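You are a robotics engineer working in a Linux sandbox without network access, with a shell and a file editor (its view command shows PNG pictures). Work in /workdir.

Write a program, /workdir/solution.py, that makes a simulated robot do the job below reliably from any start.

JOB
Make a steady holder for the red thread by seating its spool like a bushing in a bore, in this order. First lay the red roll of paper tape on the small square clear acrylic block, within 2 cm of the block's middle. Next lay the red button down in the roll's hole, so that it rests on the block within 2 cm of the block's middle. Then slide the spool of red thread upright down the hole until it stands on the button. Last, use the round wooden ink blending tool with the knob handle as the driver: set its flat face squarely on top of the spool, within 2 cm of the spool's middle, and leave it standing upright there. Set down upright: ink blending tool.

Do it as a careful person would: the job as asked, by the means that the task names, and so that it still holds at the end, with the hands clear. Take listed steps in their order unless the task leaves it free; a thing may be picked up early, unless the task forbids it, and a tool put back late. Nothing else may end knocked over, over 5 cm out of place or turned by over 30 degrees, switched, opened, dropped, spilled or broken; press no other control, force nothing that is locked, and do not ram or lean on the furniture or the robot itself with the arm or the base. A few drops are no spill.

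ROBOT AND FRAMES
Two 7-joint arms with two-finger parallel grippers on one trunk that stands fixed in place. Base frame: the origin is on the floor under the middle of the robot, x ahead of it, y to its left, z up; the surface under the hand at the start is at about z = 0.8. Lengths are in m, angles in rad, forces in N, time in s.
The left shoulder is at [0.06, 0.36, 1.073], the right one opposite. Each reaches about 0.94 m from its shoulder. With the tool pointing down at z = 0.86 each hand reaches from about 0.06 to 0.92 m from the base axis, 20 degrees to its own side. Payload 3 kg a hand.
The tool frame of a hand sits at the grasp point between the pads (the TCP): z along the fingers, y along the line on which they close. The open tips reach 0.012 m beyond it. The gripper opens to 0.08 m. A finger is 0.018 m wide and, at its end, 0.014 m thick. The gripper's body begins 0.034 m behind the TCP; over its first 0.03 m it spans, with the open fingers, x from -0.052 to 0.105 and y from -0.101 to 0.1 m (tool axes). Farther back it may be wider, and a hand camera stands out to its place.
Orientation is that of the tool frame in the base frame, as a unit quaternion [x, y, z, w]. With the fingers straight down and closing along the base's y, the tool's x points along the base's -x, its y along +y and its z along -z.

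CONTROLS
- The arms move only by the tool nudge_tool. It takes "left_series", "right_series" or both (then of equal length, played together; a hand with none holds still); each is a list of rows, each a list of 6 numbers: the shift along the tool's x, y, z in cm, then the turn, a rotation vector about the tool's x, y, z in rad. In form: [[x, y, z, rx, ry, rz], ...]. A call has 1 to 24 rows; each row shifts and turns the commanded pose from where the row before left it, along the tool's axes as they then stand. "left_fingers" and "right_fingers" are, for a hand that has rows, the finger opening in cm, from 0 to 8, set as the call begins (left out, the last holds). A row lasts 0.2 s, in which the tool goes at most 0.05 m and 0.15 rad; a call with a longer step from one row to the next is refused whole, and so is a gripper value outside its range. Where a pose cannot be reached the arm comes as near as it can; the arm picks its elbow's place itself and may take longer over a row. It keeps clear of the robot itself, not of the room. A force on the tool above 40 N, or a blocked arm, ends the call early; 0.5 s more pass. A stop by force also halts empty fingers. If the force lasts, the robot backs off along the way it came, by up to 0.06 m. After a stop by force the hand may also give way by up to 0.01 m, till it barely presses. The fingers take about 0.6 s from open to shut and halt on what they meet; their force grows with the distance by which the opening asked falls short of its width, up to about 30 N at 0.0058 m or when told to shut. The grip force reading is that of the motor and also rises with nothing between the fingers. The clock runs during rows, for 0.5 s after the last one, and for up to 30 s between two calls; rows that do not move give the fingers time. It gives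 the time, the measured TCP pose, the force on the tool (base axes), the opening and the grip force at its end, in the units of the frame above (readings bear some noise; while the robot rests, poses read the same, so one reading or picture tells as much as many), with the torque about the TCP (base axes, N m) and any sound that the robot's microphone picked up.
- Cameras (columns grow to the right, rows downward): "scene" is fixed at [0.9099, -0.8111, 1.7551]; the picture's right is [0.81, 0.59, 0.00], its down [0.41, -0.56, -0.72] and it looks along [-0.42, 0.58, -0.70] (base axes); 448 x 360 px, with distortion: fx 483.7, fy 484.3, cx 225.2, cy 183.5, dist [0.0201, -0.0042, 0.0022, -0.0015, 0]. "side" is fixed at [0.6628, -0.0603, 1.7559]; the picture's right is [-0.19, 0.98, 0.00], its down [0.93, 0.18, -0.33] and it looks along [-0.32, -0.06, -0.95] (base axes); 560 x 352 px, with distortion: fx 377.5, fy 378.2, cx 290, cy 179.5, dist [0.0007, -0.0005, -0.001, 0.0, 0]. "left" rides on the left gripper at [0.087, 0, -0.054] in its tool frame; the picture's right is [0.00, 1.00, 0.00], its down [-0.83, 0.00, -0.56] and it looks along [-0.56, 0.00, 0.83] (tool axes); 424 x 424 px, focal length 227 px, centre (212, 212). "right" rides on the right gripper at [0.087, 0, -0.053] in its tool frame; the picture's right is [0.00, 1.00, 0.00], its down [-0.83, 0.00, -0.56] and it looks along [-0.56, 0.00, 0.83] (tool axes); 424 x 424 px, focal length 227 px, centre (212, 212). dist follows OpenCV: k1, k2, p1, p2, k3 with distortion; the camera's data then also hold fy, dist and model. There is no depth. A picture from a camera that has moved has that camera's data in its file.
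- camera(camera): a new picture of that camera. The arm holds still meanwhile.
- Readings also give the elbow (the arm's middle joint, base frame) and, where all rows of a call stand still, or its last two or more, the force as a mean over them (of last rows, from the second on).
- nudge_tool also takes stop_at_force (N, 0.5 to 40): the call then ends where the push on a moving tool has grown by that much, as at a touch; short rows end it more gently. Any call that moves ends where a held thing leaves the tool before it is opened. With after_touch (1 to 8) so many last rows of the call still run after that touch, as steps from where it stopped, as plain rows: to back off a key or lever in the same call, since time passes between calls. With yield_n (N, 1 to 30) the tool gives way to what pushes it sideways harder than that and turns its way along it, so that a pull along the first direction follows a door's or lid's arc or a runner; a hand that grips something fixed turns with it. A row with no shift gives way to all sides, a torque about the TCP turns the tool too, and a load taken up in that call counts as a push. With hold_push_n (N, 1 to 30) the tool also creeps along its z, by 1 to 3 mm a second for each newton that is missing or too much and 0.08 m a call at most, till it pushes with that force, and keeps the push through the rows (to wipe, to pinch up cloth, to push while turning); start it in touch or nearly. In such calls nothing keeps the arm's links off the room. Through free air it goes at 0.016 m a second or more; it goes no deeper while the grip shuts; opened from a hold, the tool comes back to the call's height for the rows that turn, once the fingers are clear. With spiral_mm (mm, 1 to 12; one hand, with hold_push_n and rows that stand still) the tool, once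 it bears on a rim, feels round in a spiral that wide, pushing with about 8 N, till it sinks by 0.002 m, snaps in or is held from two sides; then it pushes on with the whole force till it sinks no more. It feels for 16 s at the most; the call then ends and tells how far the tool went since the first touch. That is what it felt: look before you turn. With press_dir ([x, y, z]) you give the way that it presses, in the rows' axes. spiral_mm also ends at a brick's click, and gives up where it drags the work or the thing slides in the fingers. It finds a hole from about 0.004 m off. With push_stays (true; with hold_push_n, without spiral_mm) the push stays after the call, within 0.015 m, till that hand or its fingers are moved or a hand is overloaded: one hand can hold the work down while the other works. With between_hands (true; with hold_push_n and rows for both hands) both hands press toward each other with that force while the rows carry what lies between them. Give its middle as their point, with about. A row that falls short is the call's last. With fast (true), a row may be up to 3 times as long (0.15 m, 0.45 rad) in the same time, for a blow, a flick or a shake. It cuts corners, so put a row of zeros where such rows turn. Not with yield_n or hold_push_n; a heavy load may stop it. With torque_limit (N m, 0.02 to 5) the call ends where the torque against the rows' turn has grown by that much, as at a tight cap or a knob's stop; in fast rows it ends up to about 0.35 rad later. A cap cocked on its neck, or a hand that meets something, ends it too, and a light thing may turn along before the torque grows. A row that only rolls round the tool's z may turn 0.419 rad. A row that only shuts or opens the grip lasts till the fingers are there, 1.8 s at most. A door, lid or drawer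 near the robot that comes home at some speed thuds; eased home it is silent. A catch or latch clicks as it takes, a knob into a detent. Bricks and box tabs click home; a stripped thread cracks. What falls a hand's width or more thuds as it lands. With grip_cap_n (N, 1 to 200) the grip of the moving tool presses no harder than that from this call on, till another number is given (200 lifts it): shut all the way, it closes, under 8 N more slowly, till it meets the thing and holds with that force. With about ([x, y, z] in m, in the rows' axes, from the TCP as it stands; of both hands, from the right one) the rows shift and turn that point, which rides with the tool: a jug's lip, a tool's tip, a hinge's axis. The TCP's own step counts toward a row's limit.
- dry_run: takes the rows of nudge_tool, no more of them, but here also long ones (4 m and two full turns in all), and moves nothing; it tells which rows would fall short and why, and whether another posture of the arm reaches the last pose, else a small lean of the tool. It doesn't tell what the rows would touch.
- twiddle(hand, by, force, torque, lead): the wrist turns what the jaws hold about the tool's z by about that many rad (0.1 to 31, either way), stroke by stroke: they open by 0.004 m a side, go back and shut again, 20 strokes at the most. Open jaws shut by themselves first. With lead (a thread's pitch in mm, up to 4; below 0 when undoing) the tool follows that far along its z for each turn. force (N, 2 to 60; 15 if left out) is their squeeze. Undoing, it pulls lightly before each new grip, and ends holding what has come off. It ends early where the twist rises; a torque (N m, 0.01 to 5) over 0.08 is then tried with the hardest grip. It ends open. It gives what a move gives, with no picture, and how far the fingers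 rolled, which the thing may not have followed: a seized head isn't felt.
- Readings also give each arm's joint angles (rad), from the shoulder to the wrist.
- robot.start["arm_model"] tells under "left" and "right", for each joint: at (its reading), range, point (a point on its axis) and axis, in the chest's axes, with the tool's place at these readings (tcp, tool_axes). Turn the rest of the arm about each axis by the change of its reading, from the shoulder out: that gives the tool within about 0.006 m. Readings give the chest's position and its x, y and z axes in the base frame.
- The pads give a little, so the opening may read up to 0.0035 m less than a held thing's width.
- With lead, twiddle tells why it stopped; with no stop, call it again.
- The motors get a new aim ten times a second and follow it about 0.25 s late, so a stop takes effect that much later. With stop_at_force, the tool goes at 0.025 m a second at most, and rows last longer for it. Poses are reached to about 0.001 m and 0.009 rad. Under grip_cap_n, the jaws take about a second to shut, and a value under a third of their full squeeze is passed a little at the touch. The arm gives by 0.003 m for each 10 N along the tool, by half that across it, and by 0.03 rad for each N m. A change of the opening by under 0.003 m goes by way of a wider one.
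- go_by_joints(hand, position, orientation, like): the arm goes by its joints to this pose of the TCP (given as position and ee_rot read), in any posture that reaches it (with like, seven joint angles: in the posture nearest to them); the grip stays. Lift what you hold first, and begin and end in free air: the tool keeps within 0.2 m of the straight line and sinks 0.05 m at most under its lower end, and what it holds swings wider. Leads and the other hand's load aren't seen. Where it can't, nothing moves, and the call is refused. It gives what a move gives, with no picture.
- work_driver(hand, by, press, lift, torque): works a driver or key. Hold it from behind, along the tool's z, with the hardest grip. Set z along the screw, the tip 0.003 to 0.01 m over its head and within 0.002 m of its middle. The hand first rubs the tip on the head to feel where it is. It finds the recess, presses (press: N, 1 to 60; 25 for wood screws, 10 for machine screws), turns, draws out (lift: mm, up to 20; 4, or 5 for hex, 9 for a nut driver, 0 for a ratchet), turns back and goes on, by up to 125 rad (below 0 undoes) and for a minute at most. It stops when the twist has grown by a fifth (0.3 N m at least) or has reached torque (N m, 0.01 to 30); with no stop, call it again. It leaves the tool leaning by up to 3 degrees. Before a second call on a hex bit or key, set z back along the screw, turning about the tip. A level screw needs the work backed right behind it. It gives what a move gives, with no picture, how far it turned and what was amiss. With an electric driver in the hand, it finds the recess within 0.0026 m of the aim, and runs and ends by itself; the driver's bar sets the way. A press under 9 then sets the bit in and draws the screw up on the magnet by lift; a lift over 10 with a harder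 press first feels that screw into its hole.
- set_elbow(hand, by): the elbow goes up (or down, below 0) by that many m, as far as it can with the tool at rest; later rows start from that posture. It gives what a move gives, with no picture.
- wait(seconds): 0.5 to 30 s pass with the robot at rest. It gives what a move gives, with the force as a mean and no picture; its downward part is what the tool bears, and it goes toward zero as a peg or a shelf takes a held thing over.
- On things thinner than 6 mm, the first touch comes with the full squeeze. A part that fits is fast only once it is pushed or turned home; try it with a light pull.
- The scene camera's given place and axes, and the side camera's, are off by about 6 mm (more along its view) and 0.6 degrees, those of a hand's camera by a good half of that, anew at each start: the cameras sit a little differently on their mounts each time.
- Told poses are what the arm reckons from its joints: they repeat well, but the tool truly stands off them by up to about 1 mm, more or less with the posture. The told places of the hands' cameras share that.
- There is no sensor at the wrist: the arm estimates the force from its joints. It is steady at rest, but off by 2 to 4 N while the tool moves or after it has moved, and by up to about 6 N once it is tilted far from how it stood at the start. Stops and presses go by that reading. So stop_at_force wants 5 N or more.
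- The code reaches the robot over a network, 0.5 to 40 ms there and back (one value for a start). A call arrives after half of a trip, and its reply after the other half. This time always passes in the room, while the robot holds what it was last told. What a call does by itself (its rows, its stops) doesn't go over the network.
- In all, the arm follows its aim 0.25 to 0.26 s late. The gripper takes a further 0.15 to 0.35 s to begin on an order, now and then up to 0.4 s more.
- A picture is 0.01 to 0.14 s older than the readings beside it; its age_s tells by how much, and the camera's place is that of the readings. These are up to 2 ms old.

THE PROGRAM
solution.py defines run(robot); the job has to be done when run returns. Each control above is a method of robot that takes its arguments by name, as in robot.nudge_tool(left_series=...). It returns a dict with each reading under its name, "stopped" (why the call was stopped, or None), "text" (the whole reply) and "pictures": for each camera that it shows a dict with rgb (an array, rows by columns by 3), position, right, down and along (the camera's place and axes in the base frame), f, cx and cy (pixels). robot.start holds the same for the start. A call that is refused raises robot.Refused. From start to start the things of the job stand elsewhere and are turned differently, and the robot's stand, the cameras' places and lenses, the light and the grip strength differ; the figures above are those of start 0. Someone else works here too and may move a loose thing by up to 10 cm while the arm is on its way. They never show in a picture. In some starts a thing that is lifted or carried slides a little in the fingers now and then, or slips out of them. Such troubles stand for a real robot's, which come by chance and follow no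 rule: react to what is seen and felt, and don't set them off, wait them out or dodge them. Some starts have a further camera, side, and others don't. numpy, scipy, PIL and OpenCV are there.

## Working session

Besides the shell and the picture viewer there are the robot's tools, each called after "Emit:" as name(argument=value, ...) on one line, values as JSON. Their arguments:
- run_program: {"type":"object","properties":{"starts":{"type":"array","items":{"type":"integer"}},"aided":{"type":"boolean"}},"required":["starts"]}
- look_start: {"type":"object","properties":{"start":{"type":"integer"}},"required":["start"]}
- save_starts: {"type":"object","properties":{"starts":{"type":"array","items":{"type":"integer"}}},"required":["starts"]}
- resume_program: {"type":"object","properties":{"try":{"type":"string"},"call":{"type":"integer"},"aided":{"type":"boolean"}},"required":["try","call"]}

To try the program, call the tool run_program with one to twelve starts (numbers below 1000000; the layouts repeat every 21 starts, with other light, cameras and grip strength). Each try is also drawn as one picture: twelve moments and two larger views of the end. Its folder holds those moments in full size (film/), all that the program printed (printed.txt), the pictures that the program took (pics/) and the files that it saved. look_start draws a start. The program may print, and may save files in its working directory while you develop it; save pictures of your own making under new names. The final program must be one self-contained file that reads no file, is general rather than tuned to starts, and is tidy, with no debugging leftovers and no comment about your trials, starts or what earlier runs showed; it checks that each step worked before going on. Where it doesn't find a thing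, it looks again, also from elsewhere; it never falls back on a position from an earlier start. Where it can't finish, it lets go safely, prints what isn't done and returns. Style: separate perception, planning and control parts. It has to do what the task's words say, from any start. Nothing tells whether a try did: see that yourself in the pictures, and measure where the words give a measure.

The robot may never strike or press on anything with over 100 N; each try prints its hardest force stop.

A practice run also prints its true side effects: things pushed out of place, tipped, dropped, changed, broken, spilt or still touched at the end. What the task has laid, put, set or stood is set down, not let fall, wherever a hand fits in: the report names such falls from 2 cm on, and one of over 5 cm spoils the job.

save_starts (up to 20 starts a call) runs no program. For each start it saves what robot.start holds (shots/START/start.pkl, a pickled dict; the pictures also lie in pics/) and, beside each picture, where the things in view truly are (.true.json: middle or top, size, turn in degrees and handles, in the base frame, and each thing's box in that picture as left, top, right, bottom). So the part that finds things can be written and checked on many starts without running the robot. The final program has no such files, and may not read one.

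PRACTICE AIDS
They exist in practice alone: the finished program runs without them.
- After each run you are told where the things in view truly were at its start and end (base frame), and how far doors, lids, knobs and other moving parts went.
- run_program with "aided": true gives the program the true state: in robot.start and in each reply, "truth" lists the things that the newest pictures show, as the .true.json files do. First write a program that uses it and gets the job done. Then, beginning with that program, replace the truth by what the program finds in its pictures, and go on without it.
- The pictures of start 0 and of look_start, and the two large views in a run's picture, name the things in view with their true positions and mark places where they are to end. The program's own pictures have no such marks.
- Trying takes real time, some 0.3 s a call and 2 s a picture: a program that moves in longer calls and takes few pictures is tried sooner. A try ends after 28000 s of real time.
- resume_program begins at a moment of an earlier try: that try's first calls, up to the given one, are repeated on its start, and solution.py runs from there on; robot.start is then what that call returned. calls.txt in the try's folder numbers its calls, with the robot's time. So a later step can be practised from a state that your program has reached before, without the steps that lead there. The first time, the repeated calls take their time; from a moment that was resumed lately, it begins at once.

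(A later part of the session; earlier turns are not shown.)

```bash
cd /workdir; sed -n 1,345p dev/src_v6/20_perception.py
```

```text
# =====================================================================================
# Perception
# =====================================================================================

BRIGHTNESS_WEIGHT = 0.1  # shadows change the brightness, so it counts for less than the hue
MISFIT_WEIGHTS = np.array([1.0, 1.0, 2.0])
OVERSAMPLING = 4
SEARCH_TILE = 32         # px
UPRIGHT = 0.045          # the slant up to which a thing counts as upright
SQUARE_5 = np.ones((5, 5), np.uint8)
PERCHES = (0.0, 7 * MM, 14 * MM, 29 * MM)  # heights over the table at which a fallen thing is tried


class Camera:
    """A hand camera and its mount, which is refined from sightings of things at rest."""

    MOUNT_DOUBT = np.array([4 * MM] * 3 + [0.007] * 3)
    SIGHTING_DOUBT = 0.25  # px

    def __init__(self, picture, tcp, tool_axes):
        axes = np.column_stack([picture[key] for key in ("right", "down", "along")])
        self.told_place = tool_axes.T @ (np.asarray(picture["position"]) - tcp)
        self.told_axes = Rotation.from_matrix(tool_axes.T @ axes).as_matrix()
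        self.focal = picture["f"]
        self.centre = np.array([picture["cx"], picture["cy"]]) - 0.5
        self.error = np.zeros(6)  # shift and turn of the mount in the tool frame
        self.calibrated = False

    def frame(self, tcp, tool_axes):
        turn = Rotation.from_rotvec(self.error[3:]).as_matrix()
        return tcp + tool_axes @ (self.told_place + self.error[:3]), tool_axes @ turn @ self.told_axes

    def calibrate(self, sightings):
        """Fit the mount to (view, body) sightings of one thing; False if they do not agree."""
        marks = [(view, view.project(body.top)) for view, body in sightings]
        top = np.mean([body.top for _, body in sightings], axis=0)
        before = self.error

        def misses(unknowns):
            self.error = unknowns[:6] * self.MOUNT_DOUBT
            point = top + MM * np.append(unknowns[6:], 0)
            off = [(view.project(point) - pixel) / self.SIGHTING_DOUBT for view, pixel in marks]
            return np.concatenate(off + [unknowns[:6]])

        fit = least_squares(misses, np.zeros(8))
        agree = np.abs(misses(fit.x)).max() < 4
        if not agree:
            self.error = before
        return agree


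@dataclass
class View:
    """A picture of a hand camera, with the hand's pose, opening and load when it was taken."""
    rgb: np.ndarray
    camera: Camera
    tcp: np.ndarray
    tool_axes: np.ndarray
    opening: float
    carried: list

    @property
    def eye(self):
        return self.camera.frame(self.tcp, self.tool_axes)[0]

    def project(self, points):
        eye, axes = self.camera.frame(self.tcp, self.tool_axes)
        local = (points - eye) @ axes
        return self.camera.focal * local[..., :2] / np.maximum(local[..., 2:], 10 * MM) + self.camera.centre

    def cast(self, pixel, z):
        """The point at height z that a pixel shows, or None if its ray does not go down to z."""
        eye, axes = self.camera.frame(self.tcp, self.tool_axes)
        ray = axes @ np.append((pixel - self.camera.centre) / self.camera.focal, 1.0)
        return eye + ray * (z - eye[2]) / ray[2] if ray[2] < -0.2 else None

    def shows(self, point):
        column, row = np.round(self.project(point)).astype(int)
        rows, columns = self.free.shape
        return 0 <= row < rows and 0 <= column < columns and bool(self.free[row, column])

    @cached_property
    def free(self):
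        """1 where the hand is not in the way."""
        mask = np.ones(self.rgb.shape[:2], np.uint8)
        pad = (2 if self.camera.calibrated else 6) * MM
        inner = self.opening / 2
        parts = [[(x, y, -34 * MM + pad) for x in (-0.1, 32 * MM) for y in (-0.1, 0.1)]]
        for side in (-1, 1):
            corners = [(inner - pad, 13 * MM + pad), (inner + 14 * MM + pad, 13 * MM + pad),
                       (inner - pad, -34 * MM), (inner + 30 * MM + pad, -34 * MM)]
            parts.append([(x, side * y, z) for x in (-10 * MM - pad, 10 * MM + pad) for y, z in corners])
        for part in parts:
            pixels = self.project(self.tcp + np.array(part) @ self.tool_axes.T)
            cv2.fillConvexPoly(mask, cv2.convexHull(np.round(pixels).astype(np.int32)), 0)
        return mask

    @cached_property
    def colours(self):
        """Per pixel green / red, blue / red and weighted log brightness, balanced on the table."""
        red, green, blue = cv2.split(cv2.GaussianBlur(self.rgb.astype(np.float32), (0, 0), 0.6) + 4)
        hue = np.dstack([green / red, blue / red]).clip(0, 1.3)
        wooden = (hue[..., 0] > 0.68) & (hue[..., 1] < np.minimum(0.85, hue[..., 0] - 0.07)) & (self.free > 0)
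        if wooden.mean() > 0.1:
            hue *= np.array(TABLE[:2]) / np.median(hue[wooden], axis=0)
        return np.dstack([hue, BRIGHTNESS_WEIGHT * np.log(red / np.median(red))]).astype(np.float32)

    def from_above(self, layer, points):
        """A picture layer looked up at a grid of points; beyond the picture it is zero."""
        pixels = self.project(points).astype(np.float32)
        return cv2.remap(layer, pixels[..., 0], pixels[..., 1], cv2.INTER_LINEAR)


def level_grid(centre, half_side, step, turn=0.0):
    """Points of a level square round centre; rows advance along the compass angle turn."""
    offsets = step * np.arange(-round(half_side / step), round(half_side / step) + 1)
    return centre + offsets[:, None, None] * level(turn) + offsets[None, :, None] * level(turn + np.pi / 2)


def colour_code(colour):
    return np.array([colour[0], colour[1], BRIGHTNESS_WEIGHT * np.log(colour[2])], np.float32)


def visible_bands(view, body):
    """A body's bands as (pixel points, colour), in the order in which they cover each other."""
    ring = body.ring(1.0, 0.0) - body.foot
    outline = [(r, max(h, body.sunk / MM), colour) for r, h, colour in body.shape.outline]
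    rings = view.project(np.array([body.point(MM * h) + MM * r * ring for r, h, _ in outline]))
    eye_height = (view.eye - body.foot) @ body.axis / MM
    bands = []
    for index, ((r0, h0, _), (r1, h1, colour)) in enumerate(zip(outline, outline[1:])):
        if h0 != h1 or (r0 > r1) == (eye_height > h0):
            bands.append((abs((h0 + h1) / 2 - eye_height), max(r0, r1), index, colour))
    return [(rings[index:index + 2].reshape(-1, 2), colour) for _, _, index, colour in sorted(bands, reverse=True)]


def paint(bands, corner, size):
    """For each colour, the share of each pixel that it covers in a window of the picture."""
    palette = sorted({colour for _, colour in bands})
    canvas = np.zeros((size[1] * OVERSAMPLING, size[0] * OVERSAMPLING), np.uint8)
    for points, colour in bands:
        fine = np.round(((points - corner + 0.5) * OVERSAMPLING - 0.5) * 16).astype(np.int32)
        cv2.fillConvexPoly(canvas, cv2.convexHull(fine), palette.index(colour) + 1, shift=4)
    shares = [cv2.resize((canvas == index + 1).astype(np.float32), tuple(size), interpolation=cv2.INTER_AREA)
              for index in range(len(palette))]
    return palette, np.dstack(shares)


def window(layer, corner, size):
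    """A part of a picture layer; beyond the picture it is zero."""
    shift = np.array([[1, 0, -corner[0]], [0, 1, -corner[1]]], np.float32)
    return cv2.warpAffine(layer, shift, tuple(size), flags=cv2.INTER_NEAREST)


class Template:
    """How a stack of bodies, the lowest first, and a narrow border round it should look in a view.

    Pixels that the hand or other bodies take up are left out.
    """

    def __init__(self, view, stack, others=()):
        self.view = view
        points = np.vstack([points for body in stack for points, _ in visible_bands(view, body)])
        points = points.clip(-100, np.array(view.free.shape[::-1]) + 100)
        border = int(np.clip(5 * MM * view.camera.focal / np.linalg.norm(stack[-1].middle - view.eye), 4, 7))
        self.corner = np.floor(points.min(axis=0)).astype(int) - border
        self.size = np.ceil(points.max(axis=0)).astype(int) + border + 1 - self.corner
        palette, shares = self.draw(stack)
        self.colours = np.array([colour_code(colour) for colour in palette + [TABLE]])
        self.cover = shares.sum(axis=2)
        self.mask = cv2.distanceTransform((self.cover < 0.5).astype(np.uint8), cv2.DIST_L2, 3) <= border
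        self.seen = self.mask & (window(view.free, self.corner, self.size) > 0)
        solid = shares[..., [colour != HOLLOW for colour in palette]].sum(axis=2)
        for other in [*others, *view.carried]:
            if all(other.shape is not body.shape for body in stack):
                cover = paint(visible_bands(view, other), self.corner, self.size)[1].sum(axis=2)
                taken = cv2.dilate(cover, SQUARE_5) > 0.1
                if other.middle[2] < stack[0].middle[2]:
                    taken &= cv2.erode(solid, SQUARE_5) < 0.9
                self.seen &= ~taken

    def draw(self, stack):
        bands = [band for body in stack for band in visible_bands(self.view, body)]
        palette, shares = paint(bands, self.corner, self.size)
        self.shares = cv2.GaussianBlur(np.dstack([shares, 1 - shares.sum(axis=2)]), (0, 0), 1.0)
        return palette, shares

    def samples(self):
        return self.shares[self.seen], window(self.view.colours, self.corner, self.size)[self.seen]

    def adopt_colours(self):
        """Take each part's colour from the picture, so that only the outline is compared."""
        shares, found = self.samples()
        pull = 3 * np.eye(len(self.colours))
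        self.colours = np.linalg.solve(shares.T @ shares + pull, shares.T @ found + pull @ self.colours)

    def misfit(self, stack):
        """What is left of the picture when the best colouring of a slightly moved stack is taken from it."""
        self.draw(stack)
        shares, found = self.samples()
        colours = np.linalg.solve(shares.T @ shares + 0.1 * np.eye(shares.shape[1]), shares.T @ found)
        return ((shares @ colours - found) * MISFIT_WEIGHTS).ravel()

    def best_shift(self, reach, mask):
        """The shift in px, up to reach, at which the template is most like the picture, and that likeness."""
        scene = window(self.view.colours, self.corner - reach, self.size + 2 * reach)
        scene[window(self.view.free, self.corner - reach, self.size + 2 * reach) == 0] = self.colours[-1]
        likeness = cv2.matchTemplate(scene, (self.shares @ self.colours).astype(np.float32),
                                     cv2.TM_CCOEFF_NORMED, mask=mask.astype(np.uint8))
        likeness = np.nan_to_num(likeness, posinf=0, neginf=0)
        row, column = np.unravel_index(likeness.argmax(), likeness.shape)
        shift = np.array([column, row], float) - reach
        if 0 < min(row, column) and max(row, column) < 2 * reach:
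            for axis, (before, peak, after) in enumerate((likeness[row, column - 1:column + 2],
                                                          likeness[row - 1:row + 2, column])):
                shift[axis] += 0.5 * (after - before) / max(2 * peak - before - after, 1e-6)
        return shift, likeness[row, column]

    def score(self):
        """Likeness of the picture to the thing's own colours, marked down if it is too faint."""
        shares, found = self.samples()
        around = shares[:, -1] > 0.9
        if around.sum() < 10 or self.cover[self.seen].sum() < 0.4 * self.cover.sum():
            return 0.0
        expected = shares @ np.vstack([self.colours[:-1], np.median(found[around], axis=0)])
        expected, found = expected - expected.mean(axis=0), found - found.mean(axis=0)
        shared = np.sum(expected * found)
        strength = shared / np.sum(expected ** 2)
        likeness = shared / np.sqrt(np.sum(expected ** 2) * np.sum(found ** 2) + 1e-9)
        return float(likeness * np.clip(strength / 0.45, 0, 1))


def shifted(view, body, shift):
    """The body slid at its height so that its picture moves by shift px."""
    middle = view.cast(view.project(body.middle) + shift, body.middle[2])
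    return body if middle is None else body.moved(middle - body.middle)


def fit(view, guess, reach=8, others=(), base=()):
    """The guess slid at its height to where it fits the view best, with its score; its base slides along."""
    def template_of(body):
        return Template(view, [part.moved(body.foot - guess.foot) for part in base] + [body], others)

    body = guess
    for round_ in range(4):
        template = template_of(body)
        if template.seen.sum() < 30:
            return replace(body, score=0.0)
        if round_:
            template.adopt_colours()
        body = shifted(view, body, template.best_shift(2 if round_ else reach, template.seen)[0])
    return replace(body, score=template_of(body).score())


def align(view, body, others=()):
    """A lying body turned and slid to where it fits the view best."""
    for step in (0.2, 0.1, 0.05) if body.lying else ():
        fits = [fit(view, body.turned(angle * UP), 3, others) for angle in (-step, 0, step)]
        body = max(fits, key=lambda found: found.score)
    return body


def in_work_area(point):
    return all(low < value < high for value, (low, high) in zip(point, WORK_AREA))


def search(view, shape, lying=False):
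    """Wherever in a view the shape seems to stand or lie on the table, the best match first."""
    rows, columns = view.free.shape
    warmest = min(colour[1] for _, _, colour in shape.outline[1:])
    warm = (view.colours[..., 1] < 0.3 * warmest + 0.7 * TABLE[1]) & (view.free > 0)
    promising = cv2.dilate(warm.astype(np.uint8), np.ones((2 * SEARCH_TILE,) * 2))
    hits = []
    for row, column, stance in product(range(SEARCH_TILE // 2, rows, SEARCH_TILE),
                                       range(SEARCH_TILE // 2, columns, SEARCH_TILE), resting(shape, lying)):
        if not promising[row, column]:
            continue
        middle = view.cast(np.array([column, row]), stance.middle[2])
        if middle is None or not in_work_area(middle) or np.linalg.norm(middle - view.eye) > 0.65:
            continue
        guess = stance.moved(middle - stance.middle)
        template = Template(view, [guess])
        shift, likeness = template.best_shift(SEARCH_TILE // 2 + 1, template.mask)
        if likeness > 0.45:
            hits.append(replace(shifted(view, guess, shift), score=likeness))
    hits.sort(key=lambda hit: -hit.score)
    return [align(view, body) for body in distinct(fit(view, hit, reach=3) for hit in hits[:40])[:6]]


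def distinct(bodies):
    """The bodies by falling score, without repeats of one place."""
    kept = []
    for body in sorted(bodies, key=lambda body: -body.score):
        if all(gap(body.middle, other.middle) > 15 * MM for other in kept):
            kept.append(body)
    return kept


@dataclass(frozen=True)
class Block:
    """The clear block: the middle of its top face and how well it matched."""
    middle: np.ndarray
    score: float


def block_scores(view, points, step):
    """For each point of a level grid, how clearly a square of the block's size dims the ground there."""
    light = np.log(view.from_above(view.rgb.astype(np.float32).mean(axis=2), points) + 4)
    light = cv2.morphologyEx(light, cv2.MORPH_CLOSE, np.ones((round(7 * MM / step),) * 2))
    layers = np.dstack([light, view.from_above(view.colours, points)[..., :2],
                        view.from_above(view.free.astype(np.float32), points)])
    inner, outer, third = (round(length / step) for length in
                           (BLOCK_SIDE / 2 - 3 * MM, BLOCK_SIDE / 2 + 6 * MM, BLOCK_SIDE / 3))
    sides = []
    for axis in (0, 1):
        strips = cv2.blur(layers, (third | 1, 3) if axis == 0 else (3, third | 1))
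        for side in (-1, 1):
            inside, outside = (np.roll(strips, side * distance, axis) for distance in (inner, outer))
            dimming = outside[..., 0] - inside[..., 0]
            tint = np.abs(outside[..., 1:3] - inside[..., 1:3]).max(axis=2)
            clear = np.minimum((0.9 - dimming) / 0.3, (0.2 - tint) / 0.08)
            edge = np.minimum(np.tanh(dimming / 0.13), clear).clip(-0.5, 1)
            edge *= np.minimum(inside[..., 3], outside[..., 3]) > 0.99
            sides.append(sum(np.roll(edge, along, 1 - axis) for along in (-third, 0, third)) / 3)
    total = 0.7 * np.mean(sides, axis=0) + 0.3 * np.min(sides, axis=0)
    total[:outer], total[-outer:], total[:, :outer], total[:, -outer:] = 0, 0, 0, 0
    return cv2.GaussianBlur(total, (0, 0), 1.0)


def search_blocks(view, centre, half_side, step=1.5 * MM):
    """Wherever round centre the clear block seems to lie, the best match first."""
    found = []
    for turn in np.radians(np.arange(0, 90, 7.5)):
        points = level_grid(at_height(centre, TABLE_Z + BLOCK_HEIGHT / 2), half_side + BLOCK_SIDE, step, turn)
        scores = block_scores(view, points, step)
        peaks = (scores >= cv2.dilate(scores, np.ones((15, 15)))) & (scores > 0.3)
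        found += [Block(point, float(score)) for point, score in zip(points[peaks], scores[peaks])
                  if in_work_area(point) and gap(point, centre) <= half_side]
    return distinct(found)


def rank(views, shape, fallen=False):
    """Likely places of a thing, the best first, judged by all the views that show them.
```

```bash
cd /workdir; sed -n 425,480p dev/src_v6/20_perception.py; cat src/90_debug.py | head -110; cat dev/ed.py
```

```text
def slides(index, directions):
    return [(index, 0.3 * MM * direction, np.zeros(3)) for direction in directions]


def tilts(index, axes):
    return [(index, np.zeros(3), 0.015 * axis) for axis in axes]


def swings(index, body):
    """Tilts of a held body round the place at which it is gripped."""
    lever = body.middle - body.point(body.shape.grip_height)
    return [(index, np.cross(turn, lever), turn) for _, _, turn in tilts(index, body.across)]


def clutter_round(view, body):
    """Points near a thing where something other than the bare table shows."""
    points = level_grid(at_height(body.middle, body.ground + 3 * MM), 70 * MM, 2 * MM)
    own = paint(visible_bands(view, body), np.zeros(2), view.free.shape[::-1])[1].sum(axis=2)
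    seen = view.from_above(view.free * (cv2.dilate(own, np.ones((7, 7))) == 0), points) > 0
    hue = view.from_above(view.colours, points)[..., :2]
    return points[seen & (np.abs(hue - TABLE[:2]).max(axis=2) > 0.17)]


def recognise(view, guess, others):
    """The thing at the guessed place or, if it has been moved, near it; None if it does not show."""
    body = fit(view, guess, 14, others)
    if body.score >= guess.shape.least_score:
        return body
    leads = [fit(view, lead, 3, others) for lead in search(view, guess.shape) if gap(lead.foot, guess.foot) < 0.16]
    return next((lead for lead in distinct(leads) if lead.score >= guess.shape.least_score), None)


def fit_landed(view, roll, others):
    """The roll and the held spool that has touched down on it, as one view shows them together.

    The touch tells how far the spool has slid down in the fingers, the picture how it has swung.
    """
    spool = view.carried[0]
    spool = spool.moved(UP * (roll.top[2] + CONTACT_GAP - spool.foot[2]))
    return polish([view], [roll, spool], slides(0, AXES[:2]) + slides(1, AXES[:2]) + swings(1, spool), others)


def fit_stack(views, support, body):
    """The exact place of a support, and the exact place and tilt of what stands on it."""
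    return polish(views, [support, body], slides(0, AXES[:2]) + slides(1, AXES) + tilts(1, body.across))


def fit_holder(views, roll, spool, others):
    """The roll and the spool in its hole, which have slid together; the spool's score is that of both."""
    for view in views:
        found = fit(view, spool, 14, others, [roll])
        roll, spool = roll.moved(found.foot - spool.foot), found
    roll, spool = fit_stack(views, roll, spool)
    return roll, replace(spool, score=float(np.mean([Template(view, [roll, spool], others).score() for view in views])))


# ---- debug shim ----
import pickle, traceback, functools, time as _time
_LOG = []
_OUT = open('debug.txt', 'w', buffering=1); _print = print
def print(*a, **k):
    _print(*a, file=_OUT)
    if a and isinstance(a[0], str) and not a[0].startswith('  '): _print(*a)
_SHORT = {'red paper tape roll': 'roll', 'small acrylic block': 'block', 'thread spool': 'spool', 'ink blending tool': 'tool', 'button': 'btn'}
_STACK = []
class _Spy:
    def __init__(s, robot):
        s._r = robot; s.start = robot.start; s.Refused = robot.Refused; s.last = robot.start; s.n = 0; s.seen = {}
    def _truth(s, r):
        for t in r.get('truth') or []:
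            if t['name'] in _SHORT:
                k = _SHORT[t['name']]; c = np.array(t['centre'])
                if k == 'btn':
                    old = s.seen.setdefault('btns', [])
                    if not any(np.linalg.norm(c - o) < 0.0015 for o in old): old.append(c); print('      TRUE btn', c, t['tilt'])
                elif k not in s.seen or np.linalg.norm(s.seen[k][0] - c) > 0.0005 or s.seen[k][1] != t['tilt']:
                    s.seen[k] = (c, t['tilt']); print('      TRUE', k, c, t['tilt'])
    def nudge_tool(s, **kw):
        s.n += 1
        r = s.last = s._r.nudge_tool(**kw); side = 'left' if 'left_series' in kw else 'right'
        print(f"    {s.n} {'/'.join(_STACK[-2:])} {side[0]} rows {len(kw[side+'_series'])} t {r['time']} p {r[side+'_position']} F {r[side+'_contact_force']} w {r[side+'_width']}", (r['stopped'] or '')[:150], *[f'{k}={v}' for k, v in r.items() if 'sound' in k or 'heard' in k])
        return r
    def camera(s, camera):
        s.n += 1
        r = s._r.camera(camera=camera)
        _LOG.append((f"{s.n} {'/'.join(_STACK[-3:-1])}", camera, r['pictures'][camera], {k: v for k, v in s.last.items() if k not in ('pictures', 'truth')}, r.get('truth'), _CTX()))
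        print(f'    {s.n} pic {len(_LOG)-1}'); s._truth(r)
        if _BENCH and camera in _BENCH[0].arms:
            arm = _BENCH[0].arms[camera]
            for b in arm.carried:
                for t in r.get('truth') or []:
                    d = np.array(t['centre']) - b.middle
                    if t['name'] in _SHORT and np.linalg.norm(d) < 0.015: print('  HAND', b.shape.name, 'true-believed (tool mm)', (d @ arm.axes * 1000).round(1), 'tilt', t['tilt'])
        return r
    def __getattr__(s, k):
        f = getattr(s._r, k)
        def g(**kw):
            s.n += 1; r = f(**kw); print('   ', s.n, k, r.get('stopped'))
            if 'left_position' in r: s.last = r
            return r
        return g
def _fmt(v):
    if isinstance(v, Body): return f'{v.shape.name}{(v.foot*1000).round(1).tolist()}' + ('' if v.axis[2] > 0.99999 else f'ax{v.axis.round(3).tolist()}') + f's{v.score:.2f}'
    if isinstance(v, Block): return f'block{(v.middle*1000).round().tolist()}s{v.score:.2f}'
    if isinstance(v, Pose): return f'pose{(v.position*1000).round(1).tolist()}h{v.heading:.2f}l{v.lean:.2f}'
    if isinstance(v, Transfer): return f'{v.side} {_fmt(v.pick)} {_fmt(v.place)}'
    if isinstance(v, Arm): return v.side
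    if isinstance(v, View): return 'view'
    if isinstance(v, (list, tuple)): return '[' + ', '.join(_fmt(x) for x in v[:5]) + ']'
    if isinstance(v, np.ndarray): return str((v*1000).round(1).tolist()) if v.size < 7 else 'arr'
    return str(v)
def _wrap(f, name, show=True):
    @functools.wraps(f)
    def g(*a, **k):
        _STACK.append(name)
        try:
            r = f(*a, **k)
        except Trouble as t:
            print('  !!', name, t); raise
        finally:
            _STACK.pop()
        if show and 'rank_blocks' not in _STACK: print('  >', name, _fmt(r), (a[0].error * 1000).round(1) if isinstance(a[0], Camera) else '')
        return r
    return g
_BENCH = []
def _CTX():
    if not _BENCH: return None
    b = _BENCH[0]
    pack = lambda x: (x.shape.name, x.foot, x.axis, x.score)
    return dict(told={s: (a.camera.told_place, a.camera.told_axes) for s, a in b.arms.items()}, error={s: a.camera.error.copy() for s, a in b.arms.items()}, cal={s: a.camera.calibrated for s, a in b.arms.items()},
                things=[pack(x) for x in b.things.values()], carried={s: [pack(x) for x in a.carried] for s, a in b.arms.items()})
_init = Bench.__init__
def _binit(s, r): _init(s, r); _BENCH[:] = [s]
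Bench.__init__ = _binit
for _n in ('rank', 'rank_blocks', 'triangulate', 'recognise', 'button_in_hole', 'plan_transfer', 'search_blocks', 'fit_load', 'fit_landed', 'plan_righting', 'fit_stack', 'plan_relay'):
    if _n in globals(): globals()[_n] = _wrap(globals()[_n], _n)
for _c, _quiet in ((Job, ('views_of', 'placed')), (Bench, ('others', 'safe_height', 'explained', 'note', 'follow_lead', 'go', 'use', 'look_from', 'spots_for', 'plan', 'arm_to_see', 'views_round', 'look_past_load'))):
    for _n, _f in list(vars(_c).items()):
        if callable(_f) and not _n.startswith('_') and _n not in _quiet: setattr(_c, _n, _wrap(_f, _n))
for _n in ('settle', 'lower', 'set_opening', 'look'): setattr(Arm, _n, _wrap(getattr(Arm, _n), _n, False))
Camera.calibrate = _wrap(Camera.calibrate, 'camcal')
_run = run
def run(robot):
    t0 = _time.process_time()
    _work = Job.work
    def work(s):
        try: _work(s)
        except Exception: print(traceback.format_exc()); raise
    Job.work = work
    try:
        _run(_Spy(robot))
    except Exception:
        traceback.print_exc(); print(traceback.format_exc())
    print('cpu', round(_time.process_time() - t0))
    pickle.dump(_LOG, open('log.pkl', 'wb'))
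def sub(f,a,b):
    f='/workdir/src/'+f; s=open(f).read(); assert s.count(a)==1,(f,a,s.count(a)); open(f,'w').write(s.replace(a,b))
def between(f,a,b,new):
    f='/workdir/src/'+f; s=open(f).read(); i=s.index(a); j=s.index(b,i) if b else len(s); open(f,'w').write(s[:i]+new+s[j:])
T,P,L,C,B,J,D='10_things.py','20_perception.py','30_planning.py','40_control.py','50_bench.py','60_job.py','90_debug.py'
```

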